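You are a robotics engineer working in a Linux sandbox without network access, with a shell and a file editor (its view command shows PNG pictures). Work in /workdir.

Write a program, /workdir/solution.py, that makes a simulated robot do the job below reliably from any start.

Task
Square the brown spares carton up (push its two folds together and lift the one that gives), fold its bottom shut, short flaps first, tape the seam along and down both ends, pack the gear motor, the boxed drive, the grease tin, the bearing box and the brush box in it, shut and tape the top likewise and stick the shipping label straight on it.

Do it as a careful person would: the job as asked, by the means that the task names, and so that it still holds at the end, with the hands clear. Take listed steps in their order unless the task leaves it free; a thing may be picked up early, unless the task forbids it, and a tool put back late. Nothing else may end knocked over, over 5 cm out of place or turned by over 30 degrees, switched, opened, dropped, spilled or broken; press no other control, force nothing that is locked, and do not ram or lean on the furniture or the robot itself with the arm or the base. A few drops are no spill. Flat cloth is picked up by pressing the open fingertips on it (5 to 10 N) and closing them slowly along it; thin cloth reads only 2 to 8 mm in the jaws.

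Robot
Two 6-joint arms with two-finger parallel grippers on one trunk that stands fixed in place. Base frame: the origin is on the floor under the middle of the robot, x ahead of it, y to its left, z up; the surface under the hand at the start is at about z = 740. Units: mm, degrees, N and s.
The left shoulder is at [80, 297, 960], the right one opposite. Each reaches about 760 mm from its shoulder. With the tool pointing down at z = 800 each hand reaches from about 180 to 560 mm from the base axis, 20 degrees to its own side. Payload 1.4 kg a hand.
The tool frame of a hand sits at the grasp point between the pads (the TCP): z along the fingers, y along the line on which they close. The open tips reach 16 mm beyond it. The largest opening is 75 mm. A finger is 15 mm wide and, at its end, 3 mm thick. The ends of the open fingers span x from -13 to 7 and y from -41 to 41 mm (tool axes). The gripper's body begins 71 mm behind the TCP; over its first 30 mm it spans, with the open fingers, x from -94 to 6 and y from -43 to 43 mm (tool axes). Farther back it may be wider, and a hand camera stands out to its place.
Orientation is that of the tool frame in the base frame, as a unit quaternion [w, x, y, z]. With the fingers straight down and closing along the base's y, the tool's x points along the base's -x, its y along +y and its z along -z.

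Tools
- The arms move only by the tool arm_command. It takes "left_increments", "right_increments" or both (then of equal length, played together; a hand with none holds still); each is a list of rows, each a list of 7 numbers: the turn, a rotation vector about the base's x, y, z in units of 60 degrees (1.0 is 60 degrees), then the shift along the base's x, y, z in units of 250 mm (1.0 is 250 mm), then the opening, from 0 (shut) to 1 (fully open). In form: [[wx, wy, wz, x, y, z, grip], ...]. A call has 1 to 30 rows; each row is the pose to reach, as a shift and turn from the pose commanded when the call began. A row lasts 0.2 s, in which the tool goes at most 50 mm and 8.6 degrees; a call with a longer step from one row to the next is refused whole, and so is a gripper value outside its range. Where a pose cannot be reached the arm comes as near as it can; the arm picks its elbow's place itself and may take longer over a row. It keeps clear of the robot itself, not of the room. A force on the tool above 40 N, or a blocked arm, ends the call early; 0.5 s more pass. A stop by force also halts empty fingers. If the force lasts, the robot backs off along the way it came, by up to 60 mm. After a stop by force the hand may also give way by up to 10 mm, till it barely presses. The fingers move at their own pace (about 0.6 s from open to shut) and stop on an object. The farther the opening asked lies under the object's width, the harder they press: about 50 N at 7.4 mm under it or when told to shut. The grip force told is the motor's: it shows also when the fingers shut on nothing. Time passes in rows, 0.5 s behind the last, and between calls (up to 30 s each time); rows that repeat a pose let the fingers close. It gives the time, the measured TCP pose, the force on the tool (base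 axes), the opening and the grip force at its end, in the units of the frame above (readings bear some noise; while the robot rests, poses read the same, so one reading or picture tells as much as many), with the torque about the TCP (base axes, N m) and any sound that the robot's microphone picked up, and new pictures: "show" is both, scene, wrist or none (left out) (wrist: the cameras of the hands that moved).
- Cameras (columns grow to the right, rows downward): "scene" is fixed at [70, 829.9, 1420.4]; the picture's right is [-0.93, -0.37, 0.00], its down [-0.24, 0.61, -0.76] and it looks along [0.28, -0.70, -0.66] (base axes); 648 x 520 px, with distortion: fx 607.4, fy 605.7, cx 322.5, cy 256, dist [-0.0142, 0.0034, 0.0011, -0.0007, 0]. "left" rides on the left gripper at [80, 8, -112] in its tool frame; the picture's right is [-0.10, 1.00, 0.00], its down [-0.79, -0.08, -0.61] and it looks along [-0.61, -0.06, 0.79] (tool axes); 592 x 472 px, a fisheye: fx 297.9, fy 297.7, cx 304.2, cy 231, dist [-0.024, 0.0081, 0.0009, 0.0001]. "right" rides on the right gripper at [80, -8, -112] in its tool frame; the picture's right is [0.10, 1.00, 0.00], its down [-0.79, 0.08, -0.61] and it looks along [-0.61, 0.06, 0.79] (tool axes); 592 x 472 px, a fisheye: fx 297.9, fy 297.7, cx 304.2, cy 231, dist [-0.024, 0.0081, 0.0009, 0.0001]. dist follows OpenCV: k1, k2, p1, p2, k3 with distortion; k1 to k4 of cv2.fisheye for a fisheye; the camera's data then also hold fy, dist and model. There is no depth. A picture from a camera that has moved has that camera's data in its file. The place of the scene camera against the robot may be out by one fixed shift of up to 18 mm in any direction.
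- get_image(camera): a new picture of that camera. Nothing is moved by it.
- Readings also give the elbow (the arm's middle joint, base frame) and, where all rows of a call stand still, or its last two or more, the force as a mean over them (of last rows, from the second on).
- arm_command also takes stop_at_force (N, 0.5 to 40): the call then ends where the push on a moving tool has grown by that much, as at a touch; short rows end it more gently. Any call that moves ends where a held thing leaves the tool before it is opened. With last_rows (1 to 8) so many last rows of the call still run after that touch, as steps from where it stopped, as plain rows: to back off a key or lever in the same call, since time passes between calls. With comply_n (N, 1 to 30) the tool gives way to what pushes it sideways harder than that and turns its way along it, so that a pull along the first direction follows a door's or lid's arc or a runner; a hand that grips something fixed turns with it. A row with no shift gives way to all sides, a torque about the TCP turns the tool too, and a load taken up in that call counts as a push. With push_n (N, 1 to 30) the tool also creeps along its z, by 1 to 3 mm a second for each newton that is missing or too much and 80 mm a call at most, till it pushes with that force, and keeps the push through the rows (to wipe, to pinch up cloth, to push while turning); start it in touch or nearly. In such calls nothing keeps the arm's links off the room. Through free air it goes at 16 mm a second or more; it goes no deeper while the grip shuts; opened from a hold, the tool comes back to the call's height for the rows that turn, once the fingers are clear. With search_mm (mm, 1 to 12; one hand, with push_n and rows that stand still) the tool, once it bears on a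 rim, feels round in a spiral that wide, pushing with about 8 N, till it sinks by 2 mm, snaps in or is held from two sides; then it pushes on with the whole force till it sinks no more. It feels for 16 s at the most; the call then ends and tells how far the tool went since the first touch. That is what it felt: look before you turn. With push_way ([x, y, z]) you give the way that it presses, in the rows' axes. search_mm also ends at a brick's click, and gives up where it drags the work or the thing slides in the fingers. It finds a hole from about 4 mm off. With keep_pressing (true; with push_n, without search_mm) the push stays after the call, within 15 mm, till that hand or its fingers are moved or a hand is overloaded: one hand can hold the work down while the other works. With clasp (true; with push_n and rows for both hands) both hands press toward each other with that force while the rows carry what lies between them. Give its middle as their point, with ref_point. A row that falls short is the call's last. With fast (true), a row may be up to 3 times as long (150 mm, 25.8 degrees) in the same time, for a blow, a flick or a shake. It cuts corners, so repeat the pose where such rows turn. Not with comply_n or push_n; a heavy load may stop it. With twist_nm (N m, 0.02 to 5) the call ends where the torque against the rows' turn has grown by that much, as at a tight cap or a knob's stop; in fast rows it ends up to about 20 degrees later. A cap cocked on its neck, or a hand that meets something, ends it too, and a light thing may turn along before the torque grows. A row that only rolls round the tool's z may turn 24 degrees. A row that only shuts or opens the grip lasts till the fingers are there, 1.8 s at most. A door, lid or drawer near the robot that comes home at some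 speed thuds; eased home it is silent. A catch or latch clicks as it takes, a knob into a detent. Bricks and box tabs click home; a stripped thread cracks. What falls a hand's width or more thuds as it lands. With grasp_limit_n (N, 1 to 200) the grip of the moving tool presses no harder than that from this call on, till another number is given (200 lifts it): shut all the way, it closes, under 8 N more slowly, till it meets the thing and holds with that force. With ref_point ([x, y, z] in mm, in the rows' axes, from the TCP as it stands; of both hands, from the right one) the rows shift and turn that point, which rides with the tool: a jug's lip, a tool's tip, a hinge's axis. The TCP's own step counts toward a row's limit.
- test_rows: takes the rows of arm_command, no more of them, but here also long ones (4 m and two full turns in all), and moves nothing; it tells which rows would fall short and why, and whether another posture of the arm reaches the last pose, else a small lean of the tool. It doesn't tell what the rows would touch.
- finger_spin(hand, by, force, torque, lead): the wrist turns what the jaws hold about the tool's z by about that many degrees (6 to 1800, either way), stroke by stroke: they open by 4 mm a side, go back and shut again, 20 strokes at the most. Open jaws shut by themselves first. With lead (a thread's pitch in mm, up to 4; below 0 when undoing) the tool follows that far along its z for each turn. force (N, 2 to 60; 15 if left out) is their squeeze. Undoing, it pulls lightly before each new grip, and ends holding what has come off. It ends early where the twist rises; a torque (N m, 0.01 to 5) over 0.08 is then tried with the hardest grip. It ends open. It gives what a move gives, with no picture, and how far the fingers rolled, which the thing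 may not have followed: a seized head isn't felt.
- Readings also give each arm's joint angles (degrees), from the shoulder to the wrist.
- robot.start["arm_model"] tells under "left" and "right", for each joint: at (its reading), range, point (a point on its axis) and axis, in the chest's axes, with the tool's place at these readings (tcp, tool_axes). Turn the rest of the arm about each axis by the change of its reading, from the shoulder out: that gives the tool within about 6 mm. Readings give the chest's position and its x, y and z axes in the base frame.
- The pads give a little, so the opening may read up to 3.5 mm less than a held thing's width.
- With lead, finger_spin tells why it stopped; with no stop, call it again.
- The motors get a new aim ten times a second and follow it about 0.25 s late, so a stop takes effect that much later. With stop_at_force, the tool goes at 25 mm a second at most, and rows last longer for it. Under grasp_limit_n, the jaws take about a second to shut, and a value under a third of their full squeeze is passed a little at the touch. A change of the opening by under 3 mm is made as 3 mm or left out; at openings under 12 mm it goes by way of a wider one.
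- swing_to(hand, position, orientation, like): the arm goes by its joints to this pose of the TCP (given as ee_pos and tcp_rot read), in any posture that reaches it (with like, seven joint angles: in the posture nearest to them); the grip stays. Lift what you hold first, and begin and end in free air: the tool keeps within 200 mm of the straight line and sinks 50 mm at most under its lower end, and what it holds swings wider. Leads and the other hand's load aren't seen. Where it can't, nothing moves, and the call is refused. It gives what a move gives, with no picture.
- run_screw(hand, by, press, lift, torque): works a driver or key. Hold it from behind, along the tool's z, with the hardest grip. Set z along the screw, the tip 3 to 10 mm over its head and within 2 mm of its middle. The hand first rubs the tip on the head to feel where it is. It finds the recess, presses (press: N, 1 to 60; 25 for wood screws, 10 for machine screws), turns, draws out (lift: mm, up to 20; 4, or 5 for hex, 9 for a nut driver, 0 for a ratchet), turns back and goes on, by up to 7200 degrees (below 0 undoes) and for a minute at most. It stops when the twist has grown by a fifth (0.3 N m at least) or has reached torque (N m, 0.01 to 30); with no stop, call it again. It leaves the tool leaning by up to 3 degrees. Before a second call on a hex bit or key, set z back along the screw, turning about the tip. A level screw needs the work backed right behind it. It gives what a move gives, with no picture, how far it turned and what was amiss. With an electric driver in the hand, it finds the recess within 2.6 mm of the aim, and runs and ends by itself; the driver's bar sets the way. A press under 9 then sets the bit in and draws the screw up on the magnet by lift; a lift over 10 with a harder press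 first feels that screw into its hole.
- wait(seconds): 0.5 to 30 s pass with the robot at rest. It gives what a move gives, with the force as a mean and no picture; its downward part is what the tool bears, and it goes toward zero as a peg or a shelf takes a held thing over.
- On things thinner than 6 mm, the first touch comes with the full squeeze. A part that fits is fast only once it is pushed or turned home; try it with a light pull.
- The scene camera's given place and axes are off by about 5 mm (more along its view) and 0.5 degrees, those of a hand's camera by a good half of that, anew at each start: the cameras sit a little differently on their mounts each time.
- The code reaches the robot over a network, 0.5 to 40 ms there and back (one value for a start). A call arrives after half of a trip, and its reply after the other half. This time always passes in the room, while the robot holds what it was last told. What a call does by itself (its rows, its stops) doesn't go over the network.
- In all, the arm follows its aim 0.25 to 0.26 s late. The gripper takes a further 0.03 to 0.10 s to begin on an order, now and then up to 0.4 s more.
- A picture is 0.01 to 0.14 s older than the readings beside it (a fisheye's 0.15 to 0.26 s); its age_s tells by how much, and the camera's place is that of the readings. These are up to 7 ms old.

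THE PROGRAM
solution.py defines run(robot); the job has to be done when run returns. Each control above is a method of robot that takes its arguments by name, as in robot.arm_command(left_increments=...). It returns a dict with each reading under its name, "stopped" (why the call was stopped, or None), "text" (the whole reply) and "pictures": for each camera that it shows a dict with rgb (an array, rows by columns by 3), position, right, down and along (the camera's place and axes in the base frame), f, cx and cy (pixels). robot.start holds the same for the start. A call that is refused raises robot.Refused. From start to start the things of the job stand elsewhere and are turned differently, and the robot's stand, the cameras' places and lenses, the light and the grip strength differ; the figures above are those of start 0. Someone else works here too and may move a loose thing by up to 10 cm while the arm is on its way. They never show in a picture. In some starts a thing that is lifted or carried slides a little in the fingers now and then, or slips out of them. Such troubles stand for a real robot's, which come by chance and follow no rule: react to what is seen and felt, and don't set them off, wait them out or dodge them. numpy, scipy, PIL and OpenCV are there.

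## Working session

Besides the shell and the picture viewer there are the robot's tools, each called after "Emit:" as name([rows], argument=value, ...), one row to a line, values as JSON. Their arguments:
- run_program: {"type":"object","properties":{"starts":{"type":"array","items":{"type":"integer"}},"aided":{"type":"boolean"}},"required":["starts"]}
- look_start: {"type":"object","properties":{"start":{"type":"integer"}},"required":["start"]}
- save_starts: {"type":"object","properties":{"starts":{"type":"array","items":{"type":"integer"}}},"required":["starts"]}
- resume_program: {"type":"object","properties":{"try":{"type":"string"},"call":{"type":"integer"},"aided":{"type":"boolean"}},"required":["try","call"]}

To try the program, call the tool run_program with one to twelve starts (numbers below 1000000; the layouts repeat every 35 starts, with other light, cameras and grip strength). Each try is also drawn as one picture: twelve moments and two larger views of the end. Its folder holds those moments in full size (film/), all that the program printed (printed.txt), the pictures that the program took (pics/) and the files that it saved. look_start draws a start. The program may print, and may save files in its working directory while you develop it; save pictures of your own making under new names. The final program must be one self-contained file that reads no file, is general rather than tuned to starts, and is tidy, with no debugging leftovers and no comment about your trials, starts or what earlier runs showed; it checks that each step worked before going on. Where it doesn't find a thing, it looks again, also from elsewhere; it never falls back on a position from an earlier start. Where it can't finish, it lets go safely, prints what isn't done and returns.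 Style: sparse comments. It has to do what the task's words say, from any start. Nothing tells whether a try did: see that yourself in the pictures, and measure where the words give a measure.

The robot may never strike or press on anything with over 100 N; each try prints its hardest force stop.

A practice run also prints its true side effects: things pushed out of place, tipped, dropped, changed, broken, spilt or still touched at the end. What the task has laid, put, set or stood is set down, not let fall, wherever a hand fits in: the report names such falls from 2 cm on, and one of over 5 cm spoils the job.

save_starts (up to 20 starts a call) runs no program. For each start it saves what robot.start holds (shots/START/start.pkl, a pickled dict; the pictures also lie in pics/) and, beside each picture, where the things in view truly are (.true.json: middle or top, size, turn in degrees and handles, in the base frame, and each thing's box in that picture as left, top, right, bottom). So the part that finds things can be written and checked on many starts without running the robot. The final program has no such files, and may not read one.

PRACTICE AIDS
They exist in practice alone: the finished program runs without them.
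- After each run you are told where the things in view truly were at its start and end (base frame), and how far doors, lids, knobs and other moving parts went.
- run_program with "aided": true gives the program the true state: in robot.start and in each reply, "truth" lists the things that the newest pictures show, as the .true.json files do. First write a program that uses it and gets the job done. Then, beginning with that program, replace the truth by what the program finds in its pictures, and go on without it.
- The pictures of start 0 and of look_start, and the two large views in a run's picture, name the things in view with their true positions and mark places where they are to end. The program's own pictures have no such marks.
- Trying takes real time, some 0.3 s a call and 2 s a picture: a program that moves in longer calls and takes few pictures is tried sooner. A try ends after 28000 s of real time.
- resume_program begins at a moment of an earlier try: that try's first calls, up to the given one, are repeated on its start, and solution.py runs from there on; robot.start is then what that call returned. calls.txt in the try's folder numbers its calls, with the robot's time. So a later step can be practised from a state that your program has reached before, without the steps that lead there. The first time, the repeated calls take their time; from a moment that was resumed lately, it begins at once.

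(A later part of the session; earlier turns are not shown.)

Emit:
run_program(starts=[48,49,50,51,52,54,55,56,58,61,62,64], aided=true)

```text
start 48: the program ran to its end; ended at 968 s after 497 calls; force stops 0; side effects: none; picture: runs/112_start48/film.png
truly, at the start (base frame, mm): brown spares carton middle [435.0, 30.0, 742.0], turned -90.0 degrees; gear motor middle [345.0, -478.0, 760.0], turned -80.0 degrees; brown spares carton inside top [390.0, 30.0, 823.0], turned -90.0 degrees; boxed drive middle [335.0, 216.0, 756.0], turned -87.0 degrees; grease tin middle [563.0, -484.0, 760.0], turned 57.0 degrees; bearing box middle [395.0, 381.0, 754.0], turned 145.0 degrees; brush box middle [440.0, 295.0, 751.0], turned 152.0 degrees; shipping label middle [555.0, 245.0, 815.0], turned -90.0 degrees; red tape gun middle [459.0, -346.0, 769.0], turned 10.0 degrees; brown spares carton right bottom flap middle [348.0, -165.0, 745.0], turned to -0.0 degrees (shut 90.0, open 0.0); brown spares carton right wall middle [435.0, -165.0, 745.0], turned to 2.0 degrees (shut 90.0, open 0.0); brown spares carton back bottom flap middle [344.0, -130.0, 751.0], turned to 0.0 degrees (shut 90.0, open 0.0); brown spares carton back wall middle [435.0, -130.0, 751.0], turned to 178.0 degrees (shut 90.0, open 0.0)
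truly, at the end (base frame, mm): brown spares carton middle [430.0, 81.0, 792.0], turned -25.0 degrees; shipping label middle [416.0, 26.0, 845.0], turned -116.0 degrees; brown spares carton left top flap middle [326.0, 38.0, 839.0], turned to 90.0 degrees (shut 90.0, open 0.0); brown spares carton back top flap middle [377.0, -30.0, 843.0], turned to 90.2 degrees (shut 90.0, open 0.0); brown spares carton back wall middle [360.0, -67.0, 792.0], turned to 89.7 degrees (shut 90.0, open 0.0); red tape gun middle [469.0, -340.0, 769.0], turned 12.0 degrees; brown spares carton front top flap middle [412.0, 44.0, 843.0], turned to 90.3 degrees (shut 90.0, open 0.0); brown spares carton left wall middle [289.0, 56.0, 792.0], turned to 90.3 degrees (shut 90.0, open 0.0); brown spares carton right top flap middle [464.0, -25.0, 839.0], turned to 90.0 degrees (shut 90.0, open 0.0); label feeder middle [580.0, 245.0, 777.0], turned -90.0 degrees; brown spares carton right wall middle [501.0, -43.0, 792.0], turned to 90.3 degrees (shut 90.0, open 0.0)
truly, parts that move: brown spares carton right bottom flap turns from 90 (shut) to 0 (open) degrees: -0 at the start, -0 to 141.4 on the way, 89.7 at the end; brown spares carton right wall turns from 90 (shut) to 0 (open) degrees: 2 at the start, 2 to 135 on the way, 90.3 at the end; brown spares carton back bottom flap turns from 90 (shut) to 0 (open) degrees: 0 at the start, -4 to 90.3 on the way, 90 at the end; brown spares carton back wall turns from 90 (shut) to 0 (open) degrees: 178 at the start, 45 to 178 on the way, 89.7 at the end; brown spares carton left bottom flap turns from 90 (shut) to 0 (open) degrees: 0 at the start, 0 to 147.3 on the way, 89.7 at the end; brown spares carton front bottom flap turns from 90 (shut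) to 0 (open) degrees: 0 at the start, -2.6 to 90.3 on the way, 90 at the end; brown spares carton left wall turns from 90 (shut) to 0 (open) degrees: 2 at the start, 2 to 135 on the way, 90.3 at the end; brown spares carton back top flap turns from 90 (shut) to 0 (open) degrees: 0 at the start, -5.9 to 90.3 on the way, 90.2 at the end

start 49: the program ran to its end; ended at 948 s after 497 calls; force stops 1, the hardest at 40 N; side effects: none; picture: runs/112_start49/film.png
truly, at the start (base frame, mm): brown spares carton middle [496.0, 77.0, 742.0], turned -76.0 degrees; gear motor middle [456.0, -458.0, 760.0], turned 71.0 degrees; brown spares carton inside top [452.0, 67.0, 823.0], turned -76.0 degrees; boxed drive middle [471.0, 452.0, 756.0], turned -70.0 degrees; grease tin middle [556.0, -458.0, 760.0], turned 124.0 degrees; bearing box middle [394.0, 270.0, 754.0], turned 76.0 degrees; brush box middle [450.0, 348.0, 751.0], turned -126.0 degrees; shipping label middle [665.0, 236.0, 815.0], turned -76.0 degrees; brown spares carton front bottom flap middle [407.0, 56.0, 742.0], turned to 0.0 degrees (shut 90.0, open 0.0); brown spares carton left bottom flap middle [402.0, 91.0, 748.0], turned to 0.0 degrees (shut 90.0, open 0.0); brown spares carton back bottom flap middle [445.0, -100.0, 751.0], turned to 0.0 degrees (shut 90.0, open 0.0); brown spares carton right bottom flap middle [457.0, -133.0, 745.0], turned to -0.0 degrees (shut 90.0, open 0.0); brown spares carton left wall middle [487.0, 111.0, 748.0], turned to 2.0 degrees (shut 90.0, open 0.0); brown spares carton back wall middle [533.0, -78.0, 751.0], turned to 178.0 degrees (shut 90.0, open 0.0); brown spares carton left top flap middle [572.0, 132.0, 748.0], turned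 to 0.0 degrees (shut 90.0, open 0.0); brown spares carton front top flap middle [584.0, 99.0, 742.0], turned to 0.0 degrees (shut 90.0, open 0.0)
truly, at the end (base frame, mm): brown spares carton middle [433.0, 77.0, 792.0], turned -26.0 degrees; shipping label middle [410.0, 32.0, 845.0], turned -117.0 degrees; brown spares carton left top flap middle [328.0, 38.0, 839.0], turned to 90.0 degrees (shut 90.0, open 0.0); brown spares carton back top flap middle [378.0, -33.0, 843.0], turned to 90.2 degrees (shut 90.0, open 0.0); brown spares carton back wall middle [360.0, -70.0, 792.0], turned to 90.1 degrees (shut 90.0, open 0.0); brown spares carton front top flap middle [415.0, 41.0, 843.0], turned to 90.3 degrees (shut 90.0, open 0.0); brown spares carton left wall middle [292.0, 56.0, 792.0], turned to 89.9 degrees (shut 90.0, open 0.0); red tape gun middle [511.0, -289.0, 769.0], turned 18.0 degrees; brown spares carton right top flap middle [465.0, -30.0, 839.0], turned to 90.0 degrees (shut 90.0, open 0.0); brown spares carton right wall middle [501.0, -48.0, 792.0], turned to 89.9 degrees (shut 90.0, open 0.0)
truly, parts that move: brown spares carton front bottom flap turns from 90 (shut) to 0 (open) degrees: 0 at the start, -2.3 to 90.3 on the way, 90 at the end; brown spares carton left bottom flap turns from 90 (shut) to 0 (open) degrees: 0 at the start, 0 to 143.9 on the way, 89.7 at the end; brown spares carton back bottom flap turns from 90 (shut) to 0 (open) degrees: 0 at the start, -2.6 to 90.3 on the way, 90 at the end; brown spares carton right bottom flap turns from 90 (shut) to 0 (open) degrees: -0 at the start, -0 to 145.3 on the way, 89.7 at the end; brown spares carton left wall turns from 90 (shut) to 0 (open) degrees: 2 at the start, 2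 to 135 on the way, 89.9 at the end; brown spares carton back wall turns from 90 (shut) to 0 (open) degrees: 178 at the start, 45 to 178 on the way, 90.1 at the end; brown spares carton left top flap turns from 90 (shut) to 0 (open) degrees: 0 at the start, -73.5 to 127.6 on the way, 90 at the end; brown spares carton front top flap turns from 90 (shut) to 0 (open) degrees: 0 at the start, -1.4 to 90.3 on the way, 90.3 at the end
AGAIN t=73 square the carton stopped in row 10 (right hand): the force on the tool passed its limit at 40 N (the readings are from after th ['square:1207', 'move:355']
AGAIN t=239 tape the bottom stopped in row 7 (right hand): the held thing left the tool; the commanded pose is now the measured one ['tape:1519', 'take_gun:1459', 'move:355']

start 50: the program ran to its end; ended at 979 s after 517 calls; force stops 0; side effects: none; picture: runs/112_start50/film.png
truly, at the start (base frame, mm): brown spares carton middle [407.0, 61.0, 742.0], turned -74.0 degrees; gear motor middle [325.0, -432.0, 760.0], turned 97.0 degrees; brown spares carton inside top [364.0, 49.0, 823.0], turned -74.0 degrees; boxed drive middle [335.0, 272.0, 756.0], turned 136.0 degrees; grease tin middle [549.0, -444.0, 760.0], turned 41.0 degrees; bearing box middle [424.0, 396.0, 754.0], turned -97.0 degrees; brush box middle [462.0, 249.0, 751.0], turned -53.0 degrees; shipping label middle [617.0, 294.0, 815.0], turned -104.0 degrees; brown spares carton left bottom flap middle [313.0, 71.0, 748.0], turned to 0.0 degrees (shut 90.0, open 0.0); brown spares carton left wall middle [397.0, 95.0, 748.0], turned to 2.0 degrees (shut 90.0, open 0.0); brown spares carton front bottom flap middle [319.0, 36.0, 742.0], turned to 0.0 degrees (shut 90.0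, open 0.0); brown spares carton left top flap middle [481.0, 119.0, 748.0], turned to 0.0 degrees (shut 90.0, open 0.0); red tape gun middle [469.0, -275.0, 769.0], turned 20.0 degrees; brown spares carton front top flap middle [495.0, 86.0, 742.0], turned to 0.0 degrees (shut 90.0, open 0.0); brown spares carton right bottom flap middle [377.0, -150.0, 745.0], turned to -0.0 degrees (shut 90.0, open 0.0); brown spares carton back bottom flap middle [363.0, -118.0, 751.0], turned to 0.0 degrees (shut 90.0, open 0.0)
truly, at the end (base frame, mm): brown spares carton middle [439.0, 66.0, 792.0], turned -27.0 degrees; shipping label middle [420.0, 25.0, 845.0], turned -116.0 degrees; brown spares carton back top flap middle [384.0, -45.0, 843.0], turned to 90.2 degrees (shut 90.0, open 0.0); brown spares carton back wall middle [366.0, -81.0, 792.0], turned to 90.4 degrees (shut 90.0, open 0.0); brown spares carton left top flap middle [334.0, 26.0, 839.0], turned to 90.0 degrees (shut 90.0, open 0.0); red tape gun middle [471.0, -272.0, 769.0], turned 21.0 degrees; brown spares carton left wall middle [298.0, 44.0, 792.0], turned to 89.6 degrees (shut 90.0, open 0.0); brown spares carton front top flap middle [420.0, 29.0, 843.0], turned to 90.3 degrees (shut 90.0, open 0.0); brown spares carton right top flap middle [470.0, -42.0, 839.0], turned to 90.0 degrees (shut 90.0, open 0.0); label feeder middle [642.0, 288.0, 777.0], turned -104.0 degrees
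truly, parts that move: brown spares carton left bottom flap turns from 90 (shut) to 0 (open) degrees: 0 at the start, 0 to 142.5 on the way, 89.7 at the end; brown spares carton left wall turns from 90 (shut) to 0 (open) degrees: 2 at the start, 2 to 135 on the way, 89.6 at the end; brown spares carton front bottom flap turns from 90 (shut) to 0 (open) degrees: 0 at the start, -6 to 90.3 on the way, 90 at the end; brown spares carton left top flap turns from 90 (shut) to 0 (open) degrees: 0 at the start, -73.9 to 128.8 on the way, 90 at the end; brown spares carton front top flap turns from 90 (shut) to 0 (open) degrees: 0 at the start, -2.5 to 90.3 on the way, 90.3 at the end; brown spares carton right bottom flap turns from 90 (shut) to 0 (open) degrees: -0 at the start, -0 to 141.8 on the way, 89.7 at the end; brown spares carton back bottom flap turns from 90 (shut) to 0 (open) degrees: 0 at the start, -4.7 to 90.3 on the way, 90 at the end; brown spares carton back wall turns from 90 (shut) to 0 (open) degrees: 178 at the start, 45 to 178 on the way, 90.4 at the end
AGAIN t=464 pack the boxed drive stopped in row 6 (left hand): the held thing left the tool; the commanded pose is now the measured one ['pack:1917', 'carry:1887', 'move:355']
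AGAIN t=945 put the gun back stopped in row 9 (right hand): the held thing left the tool; the commanded pose is now the measured one ['return_gun:1589', 'put_gun:1466', 'travel:994']

start 51: the program ran to its end; ended at 975 s after 516 calls; force stops 0; side effects: none; picture: runs/112_start51/film.png
truly, at the start (base frame, mm): brown spares carton middle [435.0, 130.0, 742.0], turned -90.0 degrees; gear motor middle [392.0, -408.0, 760.0], turned -58.0 degrees; brown spares carton inside top [390.0, 130.0, 823.0], turned -90.0 degrees; boxed drive middle [354.0, 391.0, 756.0], turned 95.0 degrees; grease tin middle [510.0, -429.0, 760.0], turned -61.0 degrees; bearing box middle [428.0, 328.0, 754.0], turned 93.0 degrees; brush box middle [653.0, 195.0, 751.0], turned -176.0 degrees; shipping label middle [555.0, 345.0, 815.0], turned -90.0 degrees; brown spares carton left bottom flap middle [348.0, 165.0, 748.0], turned to 0.0 degrees (shut 90.0, open 0.0); brown spares carton front bottom flap middle [344.0, 130.0, 742.0], turned to 0.0 degrees (shut 90.0, open 0.0); brown spares carton left wall middle [435.0, 165.0, 748.0], turned to 2.0 degrees (shut 90.0, open 0.0); red tape gun middle [459.0, -246.0, 769.0], turned 10.0 degrees; brown spares carton left top flap middle [522.0, 165.0, 748.0], turned to 0.0 degrees (shut 90.0, open 0.0); brown spares carton front top flap middle [526.0, 130.0, 742.0], turned to 0.0 degrees (shut 90.0, open 0.0); brown spares carton back bottom flap middle [344.0, -30.0, 751.0], turned to 0.0 degrees (shut 90.0, open 0.0); label feeder middle [581.0, 345.0, 777.0], turned -90.0 degrees
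truly, at the end (base frame, mm): brown spares carton middle [440.0, 58.0, 792.0], turned -29.0 degrees; shipping label middle [416.0, 12.0, 845.0], turned -119.0 degrees; brown spares carton back top flap middle [379.0, -49.0, 843.0], turned to 90.2 degrees (shut 90.0, open 0.0); brown spares carton back wall middle [359.0, -84.0, 792.0], turned to 89.5 degrees (shut 90.0, open 0.0); brown spares carton left top flap middle [332.0, 23.0, 839.0], turned to 90.0 degrees (shut 90.0, open 0.0); red tape gun middle [462.0, -240.0, 769.0], turned 11.0 degrees; brown spares carton left wall middle [297.0, 43.0, 792.0], turned to 90.5 degrees (shut 90.0, open 0.0); brown spares carton front top flap middle [420.0, 23.0, 843.0], turned to 90.3 degrees (shut 90.0, open 0.0); brown spares carton right top flap middle [466.0, -49.0, 839.0], turned to 90.0 degrees (shut 90.0, open 0.0); brown spares carton right wall middle [502.0, -69.0, 792.0], turned to 90.5 degrees (shut 90.0, open 0.0); label feeder middle [581.0, 345.0, 777.0], turned -90.0 degrees
truly, parts that move: brown spares carton left bottom flap turns from 90 (shut) to 0 (open) degrees: 0 at the start, 0 to 142.2 on the way, 89.7 at the end; brown spares carton front bottom flap turns from 90 (shut) to 0 (open) degrees: 0 at the start, -3.3 to 90.3 on the way, 90 at the end; brown spares carton left wall turns from 90 (shut) to 0 (open) degrees: 2 at the start, 2 to 135 on the way, 90.5 at the end; brown spares carton left top flap turns from 90 (shut) to 0 (open) degrees: 0 at the start, -73.1 to 126 on the way, 90 at the end; brown spares carton front top flap turns from 90 (shut) to 0 (open) degrees: 0 at the start, -2 to 90.3 on the way, 90.3 at the end; brown spares carton back bottom flap turns from 90 (shut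) to 0 (open) degrees: 0 at the start, -2.6 to 90.3 on the way, 90 at the end; brown spares carton right bottom flap turns from 90 (shut) to 0 (open) degrees: -0 at the start, -0 to 144.1 on the way, 89.7 at the end; brown spares carton right wall turns from 90 (shut) to 0 (open) degrees: 2 at the start, 2 to 135 on the way, 90.5 at the end
AGAIN t=838 tape the top stopped in row 25 (right hand): the held thing left the tool; the commanded pose is now the measured one ['tape:1576', 'put_gun:1466', 'travel:994']

start 52: the program ran to its end; ended at 948 s after 487 calls; force stops 0; side effects: none; picture: runs/112_start52/film.png
truly, at the start (base frame, mm): gear motor middle [291.0, -410.0, 760.0], turned -160.0 degrees; brown spares carton inside top [340.0, 130.0, 823.0], turned -90.0 degrees; boxed drive middle [247.0, 332.0, 756.0], turned -85.0 degrees; grease tin middle [505.0, -374.0, 760.0], turned 90.0 degrees; bearing box middle [337.0, 423.0, 754.0], turned -114.0 degrees; brush box middle [382.0, 298.0, 751.0], turned 50.0 degrees; shipping label middle [505.0, 345.0, 815.0], turned -90.0 degrees; red tape gun middle [409.0, -246.0, 769.0], turned 10.0 degrees; brown spares carton left bottom flap middle [298.0, 165.0, 748.0], turned to 0.0 degrees (shut 90.0, open 0.0); brown spares carton left wall middle [385.0, 165.0, 748.0], turned to 2.0 degrees (shut 90.0, open 0.0); brown spares carton front bottom flap middle [294.0, 130.0, 742.0], turned to 0.0 degrees (shut 90.0, open 0.0); brown spares carton left top flap middle [472.0, 165.0, 748.0], turned to 0.0 degrees (shut 90.0, open 0.0); label feeder middle [531.0, 345.0, 777.0], turned -90.0 degrees; brown spares carton front top flap middle [476.0, 130.0, 742.0], turned to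 0.0 degrees (shut 90.0, open 0.0); brown spares carton right bottom flap middle [298.0, -65.0, 745.0], turned to -0.0 degrees (shut 90.0, open 0.0); brown spares carton right wall middle [385.0, -65.0, 745.0], turned to 2.0 degrees (shut 90.0, open 0.0)
truly, at the end (base frame, mm): brown spares carton middle [426.0, 57.0, 792.0], turned -27.0 degrees; shipping label middle [406.0, 12.0, 845.0], turned -117.0 degrees; red tape gun middle [410.0, -250.0, 769.0], turned 10.0 degrees; brown spares carton back top flap middle [369.0, -52.0, 843.0], turned to 90.2 degrees (shut 90.0, open 0.0); brown spares carton left top flap middle [320.0, 19.0, 839.0], turned to 90.0 degrees (shut 90.0, open 0.0); brown spares carton back wall middle [350.0, -88.0, 792.0], turned to 89.8 degrees (shut 90.0, open 0.0); brown spares carton front top flap middle [407.0, 21.0, 843.0], turned to 90.3 degrees (shut 90.0, open 0.0); brown spares carton left wall middle [284.0, 37.0, 792.0], turned to 90.2 degrees (shut 90.0, open 0.0); brown spares carton right top flap middle [456.0, -50.0, 839.0], turned to 90.0 degrees (shut 90.0, open 0.0); label feeder middle [531.0, 345.0, 777.0], turned -90.0 degrees; brown spares carton right wall middle [492.0, -69.0, 792.0], turned to 90.2 degrees (shut 90.0, open 0.0)
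truly, parts that move: brown spares carton left bottom flap turns from 90 (shut) to 0 (open) degrees: 0 at the start, 0 to 141.2 on the way, 89.7 at the end; brown spares carton left wall turns from 90 (shut) to 0 (open) degrees: 2 at the start, 2 to 135 on the way, 90.2 at the end; brown spares carton front bottom flap turns from 90 (shut) to 0 (open) degrees: 0 at the start, -4.4 to 90.3 on the way, 90 at the end; brown spares carton left top flap turns from 90 (shut) to 0 (open) degrees: 0 at the start, -73.8 to 126.6 on the way, 90 at the end; brown spares carton front top flap turns from 90 (shut) to 0 (open) degrees: 0 at the start, -3 to 90.3 on the way, 90.3 at the end; brown spares carton right bottom flap turns from 90 (shut) to 0 (open) degrees: -0 at the start, -0 to 141 on the way, 89.7 at the end; brown spares carton right wall turns from 90 (shut) to 0 (open) degrees: 2 at the start, 2 to 135 on the way, 90.2 at the end; brown spares carton back bottom flap turns from 90 (shut) to 0 (open) degrees: 0 at the start, -1.8 to 90.3 on the way, 90 at the end

start 54: the program ran to its end; ended at 977 s after 522 calls; force stops 0; side effects: none; picture: runs/112_start54/film.png
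truly, at the start (base frame, mm): brown spares carton middle [424.0, 161.0, 742.0], turned -58.0 degrees; gear motor middle [350.0, -342.0, 760.0], turned -167.0 degrees; brown spares carton inside top [386.0, 137.0, 823.0], turned -58.0 degrees; boxed drive middle [331.0, 400.0, 756.0], turned -97.0 degrees; grease tin middle [567.0, -318.0, 760.0], turned 1.0 degrees; bearing box middle [313.0, 481.0, 754.0], turned 170.0 degrees; brush box middle [438.0, 381.0, 751.0], turned -83.0 degrees; shipping label middle [624.0, 399.0, 815.0], turned -67.0 degrees; brown spares carton front bottom flap middle [346.0, 112.0, 742.0], turned to 0.0 degrees (shut 90.0, open 0.0); brown spares carton left bottom flap middle [331.0, 144.0, 748.0], turned to 0.0 degrees (shut 90.0, open 0.0); brown spares carton back bottom flap middle [432.0, -23.0, 751.0], turned to 0.0 degrees (shut 90.0, open 0.0); brown spares carton left wall middle [405.0, 190.0, 748.0], turned to 2.0 degrees (shut 90.0, open 0.0); brown spares carton right bottom flap middle [454.0, -51.0, 745.0], turned to -0.0 degrees (shut 90.0, open 0.0); brown spares carton left top flap middle [479.0, 237.0, 748.0], turned to 0.0 degrees (shut 90.0, open 0.0); brown spares carton back wall middle [509.0, 25.0, 751.0], turned to 178.0 degrees (shut 90.0, open 0.0); brown spares carton front top flap middle [501.0, 209.0, 742.0], turned to 0.0 degrees (shut 90.0, open 0.0)
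truly, at the end (base frame, mm): brown spares carton middle [422.0, 89.0, 792.0], turned -24.0 degrees; shipping label middle [403.0, 36.0, 845.0], turned -115.0 degrees; brown spares carton left top flap middle [321.0, 45.0, 839.0], turned to 90.0 degrees (shut 90.0, open 0.0); brown spares carton back top flap middle [375.0, -25.0, 843.0], turned to 90.2 degrees (shut 90.0, open 0.0); brown spares carton front top flap middle [405.0, 52.0, 843.0], turned to 90.3 degrees (shut 90.0, open 0.0); brown spares carton back wall middle [359.0, -62.0, 792.0], turned to 91.4 degrees (shut 90.0, open 0.0); brown spares carton left wall middle [283.0, 60.0, 792.0], turned to 88.6 degrees (shut 90.0, open 0.0); red tape gun middle [492.0, -189.0, 769.0], turned 6.0 degrees; brown spares carton right top flap middle [460.0, -18.0, 839.0], turned to 90.0 degrees (shut 90.0, open 0.0); brown spares carton right wall middle [497.0, -34.0, 792.0], turned to 88.6 degrees (shut 90.0, open 0.0)
truly, parts that move: brown spares carton front bottom flap turns from 90 (shut) to 0 (open) degrees: 0 at the start, -6.7 to 90.3 on the way, 90 at the end; brown spares carton left bottom flap turns from 90 (shut) to 0 (open) degrees: 0 at the start, 0 to 145.6 on the way, 89.7 at the end; brown spares carton back bottom flap turns from 90 (shut) to 0 (open) degrees: 0 at the start, -4.8 to 90.3 on the way, 90 at the end; brown spares carton left wall turns from 90 (shut) to 0 (open) degrees: 2 at the start, 2 to 135 on the way, 88.6 at the end; brown spares carton right bottom flap turns from 90 (shut) to 0 (open) degrees: -0 at the start, -0.1 to 143.8 on the way, 89.7 at the end; brown spares carton left top flap turns from 90 (shut) to 0 (open) degrees: 0 at the start, -72.8 to 130.1 on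 the way, 90 at the end; brown spares carton back wall turns from 90 (shut) to 0 (open) degrees: 178 at the start, 45 to 178 on the way, 91.4 at the end; brown spares carton front top flap turns from 90 (shut) to 0 (open) degrees: 0 at the start, -1 to 90.3 on the way, 90.3 at the end
AGAIN t=248 tape the bottom stopped in row 7 (right hand): the held thing left the tool; the commanded pose is now the measured one ['tape:1519', 'take_gun:1459', 'move:355']
AGAIN t=462 pack the gear motor stopped in row 6 (right hand): the held thing left the tool; the commanded pose is now the measured one ['pack:1917', 'carry:1887', 'move:355']

start 55: the program ran to its end; ended at 934 s after 476 calls; force stops 0; side effects: none; picture: runs/112_start55/film.png
truly, at the start (base frame, mm): brown spares carton middle [435.0, 80.0, 742.0], turned -90.0 degrees; gear motor middle [335.0, -447.0, 760.0], turned -76.0 degrees; brown spares carton inside top [390.0, 80.0, 823.0], turned -90.0 degrees; boxed drive middle [480.0, 402.0, 756.0], turned -178.0 degrees; grease tin middle [577.0, -440.0, 760.0], turned 135.0 degrees; bearing box middle [293.0, 429.0, 754.0], turned -146.0 degrees; brush box middle [391.0, 398.0, 751.0], turned -76.0 degrees; shipping label middle [555.0, 295.0, 815.0], turned -90.0 degrees; brown spares carton back bottom flap middle [344.0, -80.0, 751.0], turned to 0.0 degrees (shut 90.0, open 0.0); brown spares carton front bottom flap middle [344.0, 80.0, 742.0], turned to 0.0 degrees (shut 90.0, open 0.0); brown spares carton left bottom flap middle [348.0, 115.0, 748.0], turned to 0.0 degrees (shut 90.0, open 0.0); brown spares carton back wall middle [435.0, -80.0, 751.0], turned to 178.0 degrees (shut 90.0, open 0.0); brown spares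 carton left wall middle [435.0, 115.0, 748.0], turned to 2.0 degrees (shut 90.0, open 0.0); brown spares carton back top flap middle [526.0, -80.0, 751.0], turned to 0.0 degrees (shut 90.0, open 0.0); brown spares carton left top flap middle [522.0, 115.0, 748.0], turned to 0.0 degrees (shut 90.0, open 0.0); brown spares carton front top flap middle [526.0, 80.0, 742.0], turned to 0.0 degrees (shut 90.0, open 0.0)
truly, at the end (base frame, mm): brown spares carton middle [433.0, 68.0, 792.0], turned -27.0 degrees; shipping label middle [415.0, 22.0, 845.0], turned -117.0 degrees; brown spares carton left top flap middle [330.0, 29.0, 839.0], turned to 90.0 degrees (shut 90.0, open 0.0); brown spares carton back top flap middle [380.0, -42.0, 843.0], turned to 90.1 degrees (shut 90.0, open 0.0); brown spares carton back wall middle [361.0, -79.0, 792.0], turned to 90.8 degrees (shut 90.0, open 0.0); brown spares carton front top flap middle [415.0, 32.0, 843.0], turned to 90.3 degrees (shut 90.0, open 0.0); red tape gun middle [469.0, -296.0, 769.0], turned 11.0 degrees; brown spares carton left wall middle [293.0, 47.0, 792.0], turned to 89.2 degrees (shut 90.0, open 0.0); brown spares carton right top flap middle [465.0, -40.0, 839.0], turned to 90.0 degrees (shut 90.0, open 0.0); label feeder middle [580.0, 295.0, 777.0], turned -90.0 degrees; brown spares carton right wall middle [502.0, -58.0, 792.0], turned to 89.2 degrees (shut 90.0, open 0.0)
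truly, parts that move: brown spares carton back bottom flap turns from 90 (shut) to 0 (open) degrees: 0 at the start, -3.6 to 90.3 on the way, 90 at the end; brown spares carton front bottom flap turns from 90 (shut) to 0 (open) degrees: 0 at the start, -4.4 to 90.3 on the way, 90 at the end; brown spares carton left bottom flap turns from 90 (shut) to 0 (open) degrees: 0 at the start, 0 to 145.8 on the way, 89.7 at the end; brown spares carton back wall turns from 90 (shut) to 0 (open) degrees: 178 at the start, 45 to 178 on the way, 90.8 at the end; brown spares carton left wall turns from 90 (shut) to 0 (open) degrees: 2 at the start, 2 to 135 on the way, 89.2 at the end; brown spares carton back top flap turns from 90 (shut) to 0 (open) degrees: 0 at the start, -8.4 to 90.2 on the way, 90.1 at the end; brown spares carton left top flap turns from 90 (shut) to 0 (open) degrees: 0 at the start, -73.2 to 128.8 on the way, 90 at the end; brown spares carton front top flap turns from 90 (shut) to 0 (open) degrees: 0 at the start, -3.5 to 90.3 on the way, 90.3 at the end

start 56: the program ran to its end; ended at 936 s after 489 calls; force stops 1, the hardest at 40 N; side effects: none; picture: runs/112_start56/film.png
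truly, at the start (base frame, mm): brown spares carton middle [435.0, 130.0, 742.0], turned -90.0 degrees; gear motor middle [304.0, -435.0, 760.0], turned -26.0 degrees; brown spares carton inside top [390.0, 130.0, 823.0], turned -90.0 degrees; boxed drive middle [390.0, 434.0, 756.0], turned 72.0 degrees; grease tin middle [412.0, -387.0, 760.0], turned 21.0 degrees; bearing box middle [291.0, 469.0, 754.0], turned 177.0 degrees; brush box middle [305.0, 401.0, 751.0], turned -180.0 degrees; shipping label middle [555.0, 345.0, 815.0], turned -90.0 degrees; brown spares carton left bottom flap middle [348.0, 165.0, 748.0], turned to 0.0 degrees (shut 90.0, open 0.0); brown spares carton left wall middle [435.0, 165.0, 748.0], turned to 2.0 degrees (shut 90.0, open 0.0); brown spares carton front bottom flap middle [344.0, 130.0, 742.0], turned to 0.0 degrees (shut 90.0, open 0.0); red tape gun middle [459.0, -246.0, 769.0], turned 10.0 degrees; label feeder middle [581.0, 345.0, 777.0], turned -90.0 degrees; brown spares carton left top flap middle [522.0, 165.0, 748.0], turned to 0.0 degrees (shut 90.0, open 0.0); brown spares carton front top flap middle [526.0, 130.0, 742.0], turned to 0.0 degrees (shut 90.0, open 0.0); brown spares carton right bottom flap middle [348.0, -65.0, 745.0], turned to -0.0 degrees (shut 90.0, open 0.0)
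truly, at the end (base frame, mm): brown spares carton middle [414.0, 82.0, 792.0], turned -27.0 degrees; shipping label middle [395.0, 29.0, 845.0], turned -117.0 degrees; brown spares carton left top flap middle [311.0, 43.0, 839.0], turned to 90.0 degrees (shut 90.0, open 0.0); brown spares carton back top flap middle [362.0, -30.0, 843.0], turned to 90.2 degrees (shut 90.0, open 0.0); brown spares carton back wall middle [344.0, -66.0, 792.0], turned to 91.5 degrees (shut 90.0, open 0.0); brown spares carton front top flap middle [395.0, 46.0, 843.0], turned to 90.3 degrees (shut 90.0, open 0.0); brown spares carton left wall middle [274.0, 60.0, 792.0], turned to 88.5 degrees (shut 90.0, open 0.0); red tape gun middle [468.0, -235.0, 769.0], turned 11.0 degrees; brown spares carton right top flap middle [446.0, -27.0, 839.0], turned to 90.0 degrees (shut 90.0, open 0.0); brown spares carton right wall middle [483.0, -44.0, 792.0], turned to 88.5 degrees (shut 90.0, open 0.0); label feeder middle [580.0, 345.0, 777.0], turned -90.0 degrees
truly, parts that move: brown spares carton left bottom flap turns from 90 (shut) to 0 (open) degrees: 0 at the start, 0 to 144.1 on the way, 89.7 at the end; brown spares carton left wall turns from 90 (shut) to 0 (open) degrees: 2 at the start, 2 to 135 on the way, 88.5 at the end; brown spares carton front bottom flap turns from 90 (shut) to 0 (open) degrees: 0 at the start, -3.4 to 90.3 on the way, 90 at the end; brown spares carton left top flap turns from 90 (shut) to 0 (open) degrees: 0 at the start, -72.8 to 129.7 on the way, 90 at the end; brown spares carton front top flap turns from 90 (shut) to 0 (open) degrees: 0 at the start, -0.9 to 90.3 on the way, 90.3 at the end; brown spares carton right bottom flap turns from 90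 (shut) to 0 (open) degrees: -0 at the start, -0 to 142 on the way, 89.7 at the end; brown spares carton back bottom flap turns from 90 (shut) to 0 (open) degrees: 0 at the start, -3.9 to 90.3 on the way, 90 at the end; brown spares carton right wall turns from 90 (shut) to 0 (open) degrees: 2 at the start, 2 to 135 on the way, 88.5 at the end
AGAIN t=18 lay the gun ready stopped in row 8 (right hand): the force on the tool passed its limit at 40 N (the readings are from after the ['turn_gun:1503', 'take_gun:1452', 'move:355']

start 58: the program ran to its end; ended at 996 s after 504 calls; force stops 0; side effects: none; picture: runs/112_start58/film.png
truly, at the start (base frame, mm): brown spares carton middle [487.0, 29.0, 742.0], turned -83.0 degrees; gear motor middle [445.0, -523.0, 760.0], turned -39.0 degrees; brown spares carton inside top [443.0, 24.0, 823.0], turned -83.0 degrees; boxed drive middle [498.0, 221.0, 756.0], turned 78.0 degrees; grease tin middle [613.0, -500.0, 760.0], turned -171.0 degrees; bearing box middle [410.0, 301.0, 754.0], turned 46.0 degrees; brush box middle [579.0, 310.0, 751.0], turned -175.0 degrees; shipping label middle [679.0, 258.0, 815.0], turned -120.0 degrees; brown spares carton right bottom flap middle [423.0, -175.0, 745.0], turned to -0.0 degrees (shut 90.0, open 0.0); brown spares carton back bottom flap middle [415.0, -141.0, 751.0], turned to 0.0 degrees (shut 90.0, open 0.0); red tape gun middle [595.0, -312.0, 769.0], turned 10.0 degrees; brown spares carton right wall middle [510.0, -165.0, 745.0], turned to 2.0 degrees (shut 90.0, open 0.0); brown spares carton back wall middle [506.0, -130.0, 751.0], turned to 178.0 degrees (shut 90.0, open 0.0)
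truly, at the end (base frame, mm): brown spares carton middle [478.0, 70.0, 792.0], turned -30.0 degrees; shipping label middle [459.0, 31.0, 845.0], turned -118.0 degrees; brown spares carton left top flap middle [373.0, 36.0, 839.0], turned to 90.0 degrees (shut 90.0, open 0.0); brown spares carton left wall middle [337.0, 56.0, 792.0], turned to 88.9 degrees (shut 90.0, open 0.0); brown spares carton back top flap middle [420.0, -38.0, 843.0], turned to 90.2 degrees (shut 90.0, open 0.0); brown spares carton back wall middle [399.0, -74.0, 792.0], turned to 91.1 degrees (shut 90.0, open 0.0); brown spares carton front top flap middle [458.0, 35.0, 843.0], turned to 90.3 degrees (shut 90.0, open 0.0); brown spares carton right top flap middle [504.0, -40.0, 839.0], turned to 90.0 degrees (shut 90.0, open 0.0); brown spares carton right wall middle [540.0, -60.0, 792.0], turned to 88.9 degrees (shut 90.0, open 0.0); red tape gun middle [598.0, -322.0, 769.0], turned 11.0 degrees
truly, parts that move: brown spares carton right bottom flap turns from 90 (shut) to 0 (open) degrees: -0 at the start, -0 to 149 on the way, 89.7 at the end; brown spares carton back bottom flap turns from 90 (shut) to 0 (open) degrees: 0 at the start, -3.3 to 90.3 on the way, 90 at the end; brown spares carton right wall turns from 90 (shut) to 0 (open) degrees: 2 at the start, 2 to 135 on the way, 88.9 at the end; brown spares carton back wall turns from 90 (shut) to 0 (open) degrees: 178 at the start, 45 to 178 on the way, 91.1 at the end; brown spares carton left bottom flap turns from 90 (shut) to 0 (open) degrees: 0 at the start, 0 to 142.3 on the way, 89.7 at the end; brown spares carton front bottom flap turns from 90 (shut) to 0 (open) degrees: 0 at the start, -4.1 to 90.3 on the way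, 90 at the end; brown spares carton left wall turns from 90 (shut) to 0 (open) degrees: 2 at the start, 2 to 135 on the way, 88.9 at the end; brown spares carton left top flap turns from 90 (shut) to 0 (open) degrees: 0 at the start, -73.2 to 127.9 on the way, 90 at the end

start 61: the program ran to its end; ended at 970 s after 499 calls; force stops 1, the hardest at 40 N; side effects: none; picture: runs/112_start61/film.png
truly, at the start (base frame, mm): brown spares carton middle [535.0, 230.0, 742.0], turned -90.0 degrees; gear motor middle [472.0, -304.0, 760.0], turned 21.0 degrees; brown spares carton inside top [490.0, 230.0, 823.0], turned -90.0 degrees; boxed drive middle [536.0, 426.0, 756.0], turned 103.0 degrees; grease tin middle [624.0, -316.0, 760.0], turned -110.0 degrees; bearing box middle [391.0, 428.0, 754.0], turned 0.0 degrees; brush box middle [463.0, 574.0, 751.0], turned 5.0 degrees; shipping label middle [655.0, 445.0, 815.0], turned -90.0 degrees; brown spares carton right bottom flap middle [448.0, 35.0, 745.0], turned to -0.0 degrees (shut 90.0, open 0.0); brown spares carton back bottom flap middle [444.0, 70.0, 751.0], turned to 0.0 degrees (shut 90.0, open 0.0); brown spares carton left bottom flap middle [448.0, 265.0, 748.0], turned to 0.0 degrees (shut 90.0, open 0.0); brown spares carton front bottom flap middle [444.0, 230.0, 742.0], turned to 0.0 degrees (shut 90.0, open 0.0); brown spares carton left wall middle [535.0, 265.0, 748.0], turned to 2.0 degrees (shut 90.0, open 0.0); brown spares carton right wall middle [535.0, 35.0, 745.0], turned to 2.0 degrees (shut 90.0, open 0.0); brown spares carton back wall middle [535.0, 70.0, 751.0], turned to 178.0 degrees (shut 90.0, open 0.0); red tape gun middle [559.0, -146.0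, 769.0], turned 10.0 degrees
truly, at the end (base frame, mm): brown spares carton middle [471.0, 139.0, 792.0], turned -20.0 degrees; shipping label middle [455.0, 93.0, 845.0], turned -109.0 degrees; brown spares carton left top flap middle [371.0, 88.0, 839.0], turned to 90.0 degrees (shut 90.0, open 0.0); brown spares carton left wall middle [333.0, 102.0, 792.0], turned to 90.3 degrees (shut 90.0, open 0.0); brown spares carton front top flap middle [457.0, 101.0, 843.0], turned to 90.3 degrees (shut 90.0, open 0.0); brown spares carton back top flap middle [429.0, 24.0, 843.0], turned to 90.2 degrees (shut 90.0, open 0.0); brown spares carton back wall middle [415.0, -15.0, 792.0], turned to 89.7 degrees (shut 90.0, open 0.0); brown spares carton right top flap middle [515.0, 37.0, 839.0], turned to 90.0 degrees (shut 90.0, open 0.0); red tape gun middle [560.0, -130.0, 769.0], turned 11.0 degrees
truly, parts that move: brown spares carton right bottom flap turns from 90 (shut) to 0 (open) degrees: -0 at the start, -0.1 to 139 on the way, 89.7 at the end; brown spares carton back bottom flap turns from 90 (shut) to 0 (open) degrees: 0 at the start, -1.4 to 90.3 on the way, 90 at the end; brown spares carton left bottom flap turns from 90 (shut) to 0 (open) degrees: 0 at the start, 0 to 143.4 on the way, 89.7 at the end; brown spares carton front bottom flap turns from 90 (shut) to 0 (open) degrees: 0 at the start, -2.1 to 90.3 on the way, 90 at the end; brown spares carton left wall turns from 90 (shut) to 0 (open) degrees: 2 at the start, 2 to 135 on the way, 90.3 at the end; brown spares carton right wall turns from 90 (shut) to 0 (open) degrees: 2 at the start, 2 to 135 on the way, 90.3 at the end; brown spares carton back wall turns from 90 (shut) to 0 (open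) degrees: 178 at the start, 45 to 178 on the way, 89.7 at the end; brown spares carton left top flap turns from 90 (shut) to 0 (open) degrees: 0 at the start, -73.3 to 127.2 on the way, 90 at the end
AGAIN t=75 square the carton stopped in row 11 (right hand): the force on the tool passed its limit at 40 N (the readings are from after th ['square:1207', 'move:355']
AGAIN t=442 pack the gear motor the gear motor has moved ['pack:1917', 'carry:1876', 'confirm:1094']

start 62: the program ran to its end; ended at 939 s after 495 calls; force stops 0; side effects: none; picture: runs/112_start62/film.png
truly, at the start (base frame, mm): brown spares carton middle [422.0, 213.0, 742.0], turned -100.0 degrees; gear motor middle [299.0, -298.0, 760.0], turned -94.0 degrees; brown spares carton inside top [378.0, 221.0, 823.0], turned -100.0 degrees; boxed drive middle [268.0, 367.0, 756.0], turned -82.0 degrees; grease tin middle [481.0, -295.0, 760.0], turned 94.0 degrees; bearing box middle [418.0, 417.0, 754.0], turned -94.0 degrees; brush box middle [322.0, 447.0, 751.0], turned 178.0 degrees; shipping label middle [509.0, 432.0, 815.0], turned -89.0 degrees; brown spares carton left bottom flap middle [342.0, 262.0, 748.0], turned to 0.0 degrees (shut 90.0, open 0.0); brown spares carton front bottom flap middle [332.0, 228.0, 742.0], turned to 0.0 degrees (shut 90.0, open 0.0); brown spares carton left wall middle [428.0, 248.0, 748.0], turned to 2.0 degrees (shut 90.0, open 0.0); red tape gun middle [483.0, -181.0, 769.0], turned 2.0 degrees; label feeder middle [535.0, 432.0, 777.0], turned -89.0 degrees; brown spares carton left top flap middle [514.0, 233.0, 748.0], turned to 0.0 degrees (shut 90.0, open 0.0); brown spares carton back bottom flap middle [305.0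, 71.0, 751.0], turned to 0.0 degrees (shut 90.0, open 0.0); brown spares carton front top flap middle [512.0, 198.0, 742.0], turned to 0.0 degrees (shut 90.0, open 0.0)
truly, at the end (base frame, mm): brown spares carton middle [416.0, 104.0, 792.0], turned -25.0 degrees; shipping label middle [404.0, 67.0, 845.0], turned -113.0 degrees; brown spares carton left top flap middle [311.0, 62.0, 839.0], turned to 90.0 degrees (shut 90.0, open 0.0); brown spares carton front top flap middle [399.0, 67.0, 843.0], turned to 90.3 degrees (shut 90.0, open 0.0); brown spares carton left wall middle [275.0, 79.0, 792.0], turned to 90.8 degrees (shut 90.0, open 0.0); brown spares carton back top flap middle [362.0, -6.0, 843.0], turned to 90.2 degrees (shut 90.0, open 0.0); brown spares carton back wall middle [345.0, -43.0, 792.0], turned to 89.2 degrees (shut 90.0, open 0.0); brown spares carton right top flap middle [450.0, -1.0, 839.0], turned to 90.0 degrees (shut 90.0, open 0.0); red tape gun middle [487.0, -181.0, 769.0], turned 2.0 degrees; label feeder middle [534.0, 432.0, 777.0], turned -89.0 degrees; brown spares carton right wall middle [487.0, -19.0, 792.0], turned to 90.8 degrees (shut 90.0, open 0.0)
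truly, parts that move: brown spares carton left bottom flap turns from 90 (shut) to 0 (open) degrees: 0 at the start, 0 to 142.8 on the way, 89.7 at the end; brown spares carton front bottom flap turns from 90 (shut) to 0 (open) degrees: 0 at the start, -6.5 to 90.3 on the way, 90 at the end; brown spares carton left wall turns from 90 (shut) to 0 (open) degrees: 2 at the start, 2 to 135 on the way, 90.8 at the end; brown spares carton left top flap turns from 90 (shut) to 0 (open) degrees: 0 at the start, -73.6 to 124.7 on the way, 90 at the end; brown spares carton back bottom flap turns from 90 (shut) to 0 (open) degrees: 0 at the start, -2.8 to 90.3 on the way, 90 at the end; brown spares carton front top flap turns from 90 (shut) to 0 (open) degrees: 0 at the start, -0.2 to 90.3 on the way, 90.3 at the end; brown spares carton right bottom flap turns from 90 (shut) to 0 (open) degrees: -0 at the start, -0 to 148.3 on the way, 89.7 at the end; brown spares carton back wall turns from 90 (shut) to 0 (open) degrees: 178 at the start, 45 to 178 on the way, 89.2 at the end

start 64: the program ran to its end; ended at 974 s after 516 calls; force stops 0; side effects: none; picture: runs/112_start64/film.png
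truly, at the start (base frame, mm): brown spares carton middle [466.0, 157.0, 742.0], turned -75.0 degrees; gear motor middle [368.0, -357.0, 760.0], turned 124.0 degrees; brown spares carton inside top [423.0, 146.0, 823.0], turned -75.0 degrees; boxed drive middle [481.0, 469.0, 756.0], turned 130.0 degrees; grease tin middle [606.0, -352.0, 760.0], turned 78.0 degrees; bearing box middle [404.0, 352.0, 754.0], turned -82.0 degrees; brush box middle [352.0, 473.0, 751.0], turned -19.0 degrees; shipping label middle [610.0, 322.0, 815.0], turned -79.0 degrees; brown spares carton back bottom flap middle [420.0, -21.0, 751.0], turned to 0.0 degrees (shut 90.0, open 0.0); brown spares carton left bottom flap middle [372.0, 168.0, 748.0], turned to 0.0 degrees (shut 90.0, open 0.0); brown spares carton front bottom flap middle [378.0, 133.0, 742.0], turned to 0.0 degrees (shut 90.0, open 0.0); brown spares carton left wall middle [457.0, 191.0, 748.0], turned to 2.0 degrees (shut 90.0, open 0.0); brown spares carton back wall middle [508.0, 3.0, 751.0], turned to 178.0 degrees (shut 90.0, open 0.0); red tape gun middle [470.0, -194.0, 769.0], turned 16.0 degrees; brown spares carton left top flap middle [541.0, 214.0, 748.0], turned to 0.0 degrees (shut 90.0, open 0.0); brown spares carton front top flap middle [554.0, 181.0, 742.0], turned to 0.0 degrees (shut 90.0, open 0.0)
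truly, at the end (base frame, mm): brown spares carton middle [428.0, 75.0, 792.0], turned -26.0 degrees; shipping label middle [409.0, 22.0, 845.0], turned -118.0 degrees; brown spares carton left top flap middle [323.0, 35.0, 839.0], turned to 90.0 degrees (shut 90.0, open 0.0); brown spares carton front top flap middle [410.0, 39.0, 843.0], turned to 90.3 degrees (shut 90.0, open 0.0); brown spares carton back top flap middle [374.0, -35.0, 843.0], turned to 90.2 degrees (shut 90.0, open 0.0); brown spares carton left wall middle [287.0, 53.0, 792.0], turned to 90.0 degrees (shut 90.0, open 0.0); brown spares carton back wall middle [356.0, -72.0, 792.0], turned to 90.0 degrees (shut 90.0, open 0.0); red tape gun middle [480.0, -203.0, 769.0], turned 15.0 degrees; brown spares carton right top flap middle [460.0, -32.0, 839.0], turned to 90.0 degrees (shut 90.0, open 0.0); brown spares carton right wall middle [497.0, -50.0, 792.0], turned to 90.0 degrees (shut 90.0, open 0.0); label feeder middle [635.0, 326.0, 777.0], turned -79.0 degrees
truly, parts that move: brown spares carton back bottom flap turns from 90 (shut) to 0 (open) degrees: 0 at the start, -3 to 90.3 on the way, 90 at the end; brown spares carton left bottom flap turns from 90 (shut) to 0 (open) degrees: 0 at the start, 0 to 141.6 on the way, 89.7 at the end; brown spares carton front bottom flap turns from 90 (shut) to 0 (open) degrees: 0 at the start, -2.5 to 90.3 on the way, 90 at the end; brown spares carton left wall turns from 90 (shut) to 0 (open) degrees: 2 at the start, 2 to 135 on the way, 90 at the end; brown spares carton back wall turns from 90 (shut) to 0 (open) degrees: 178 at the start, 45 to 178 on the way, 90 at the end; brown spares carton left top flap turns from 90 (shut) to 0 (open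) degrees: 0 at the start, -73.4 to 128.4 on the way, 90 at the end; brown spares carton front top flap turns from 90 (shut) to 0 (open) degrees: 0 at the start, -1.5 to 90.3 on the way, 90.3 at the end; brown spares carton right bottom flap turns from 90 (shut) to 0 (open) degrees: -0 at the start, -0 to 140.7 on the way, 89.7 at the end
AGAIN t=484 pack the boxed drive stopped in row 6 (left hand): the held thing left the tool; the commanded pose is now the measured one ['pack:1917', 'carry:1887', 'move:355']
AGAIN t=882 stick the label on the label feeder has moved ['stick_label:1620', 'take_label:1611', 'confirm:1094']
```

```bash
cd /workdir; for n in 48 49 50 51 52 54 55 56 58 61 62 64; do echo "$n F$(grep -c FAILED runs/112_start$n/log.txt) z:$(grep '  down' runs/112_start$n/log.txt | sed 's/.*down//; s/[][]/ /g' | awk '{printf " %d",$3}') tilt:$(grep '  IN' runs/112_start$n/log.txt | tail -5 | sed "s/.*'tilt': //; s/}//" | tr '\n' ' ')"; done; sed -n '/\[1\]/,/\[2\]/p' runs/112_start56/log.txt | cut -c1-140; sed -n '/\[2\]/,/\[3\]/p' runs/112_start61/log.txt | grep -v "^AGAIN" | tail -9 | cut -c1-190;  sed -n '/\[2\]/,/\[3\]/p' runs/112_start49/log.txt | grep -v "^AGAIN" | tail -7 | cut -c1-190; sed -n '1207p' runs/112_start61/solution.py
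```

```text
48 F0 z: -2 0 2 -1 0 0 tilt:0 0 0 0 0 
49 F0 z: -1 3 -3 -3 -2 tilt:0 0 0 0 0 
50 F0 z: 3 0 -3 -2 -1 tilt:0 0 0 0 0 
51 F0 z: 2 0 -2 1 0 0 tilt:0 0 0 0 0 
52 F0 z: 3 0 -2 -2 0 -3 tilt:0 0 0 0 0 
54 F0 z: -1 4 1 -2 -1 tilt:0 0 0 0 0 
55 F0 z: 0 0 -3 -2 -2 tilt:0 0 0 0 0 
56 F0 z: -1 -1 0 -3 -1 tilt:0 0 0 0 0 
58 F0 z: 0 0 3 -4 0 -3 0 tilt:0 0 0 0 0 
61 F0 z: 0 0 3 -2 -1 -3 tilt:0 0 0 0 0 
62 F0 z: -1 6 -2 -1 0 -2 tilt:0 0 0 0 0 
64 F0 z: -2 0 -2 2 0 tilt:0 0 0 0 0 
[1] lay the gun ready t=4
  grip 20.0 0.0 44.4
  park [ 377.7 -553.1   37.4] [63.7]
  spot moved [ 1. -5.] 0 tape(-5,1,1)
   >> 16 stopped in row 8 (right hand): the force on the tool passed its limit at 40 N (the readings are from after the stop); the commanded
AGAIN t=18 lay the gun ready stopped in row 8 (right hand): the force on the tool passed its limit at 40 N (the readings are from after the 
    fit flat carton 0.87;  seen moved [-1.  5.] 0 flat(-8,10,0) sh0 [] | c[429.  44. 729.] az33 tip66 lean53 w[2.0] 
  spot moved [ -3. -10.] 0 tape(-8,-8,1)
  grip 20.0 0.0 30.8
  park [ 379.3 -553.7   37.3] [63.7]
  spot moved [4. 9.] 0 tape(-4,1,1)
  ~ gripped gun in hand: centre [ 4.8 -3.4  4.5] handle [ 5.1 -3.5  4.7] 21.8 54.4
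  spot moved [-2. -4.] 0 tape(-5,1,1)
[2] square the carton t=48
    fit flat carton 0.90;  seen moved [12.  9.] 2 flat(-7,-6,-1) sh0 [] | c[463.  27. 732.] az36 tip70 lean56 w[2.0] 
  choose l [ 8. -5.] 38
  choose r [ 9.7 -5. ] 15
    fit flat carton 0.81;  seen moved [3. 0.] 0 flat(-5,-5,-1) sh0 [] | c[460.  13. 719.] az33 tip75 lean61 w[2.0] 
  opened 8 391.1 28.7
  ~ shifted c[462.  64. 825.] az0 tip90 lean89 w[88.9]  l[-1.  9. -3.] r[12.  5. 37.]
   >> 74 stopped in row 11 (right hand): the force on the tool passed its limit at 40 N (the readings are from after the stop); the commanded pose is now the measured one
    fit tube 0.95;  seen moved [-6. -6.] 0 tube(-4,-7,-1) sh-0 [] | c[461.  47. 824.] az56 tip90 lean90 w[90.2] 
[3] stand the carton up t=86
  choose r [ 8. -5.] 28
    fit flat carton 0.83;  seen moved [4. 0.] 0 flat(0,6,0) sh0 [] | c[408. -31. 727.] az38 tip63 lean51 w[2.0] 
  opened 8 388.1 25.7
  ~ shifted c[415.  13. 825.] az-7 tip90 lean89 w[89.4]  l[-3.  8. -2.] r[11.  5. 32.]
   >> 71 stopped in row 10 (right hand): the force on the tool passed its limit at 40 N (the readings are from after the stop); the commanded pose is now the measured one
    fit tube 0.96;  seen moved [-5. -8.] -1 tube(-2,2,1) sh0 [] | c[412. -10. 824.] az-5 tip90 lean90 w[90.5] 
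[3] stand the carton up t=82
        arms.move({'right': [at(*stage, by=shift)[1] for stage in ((100, 2.5, 8), (112, 1.5, 7), (124, 1, 7), (136, 1, 8))]}, speed=60)
```

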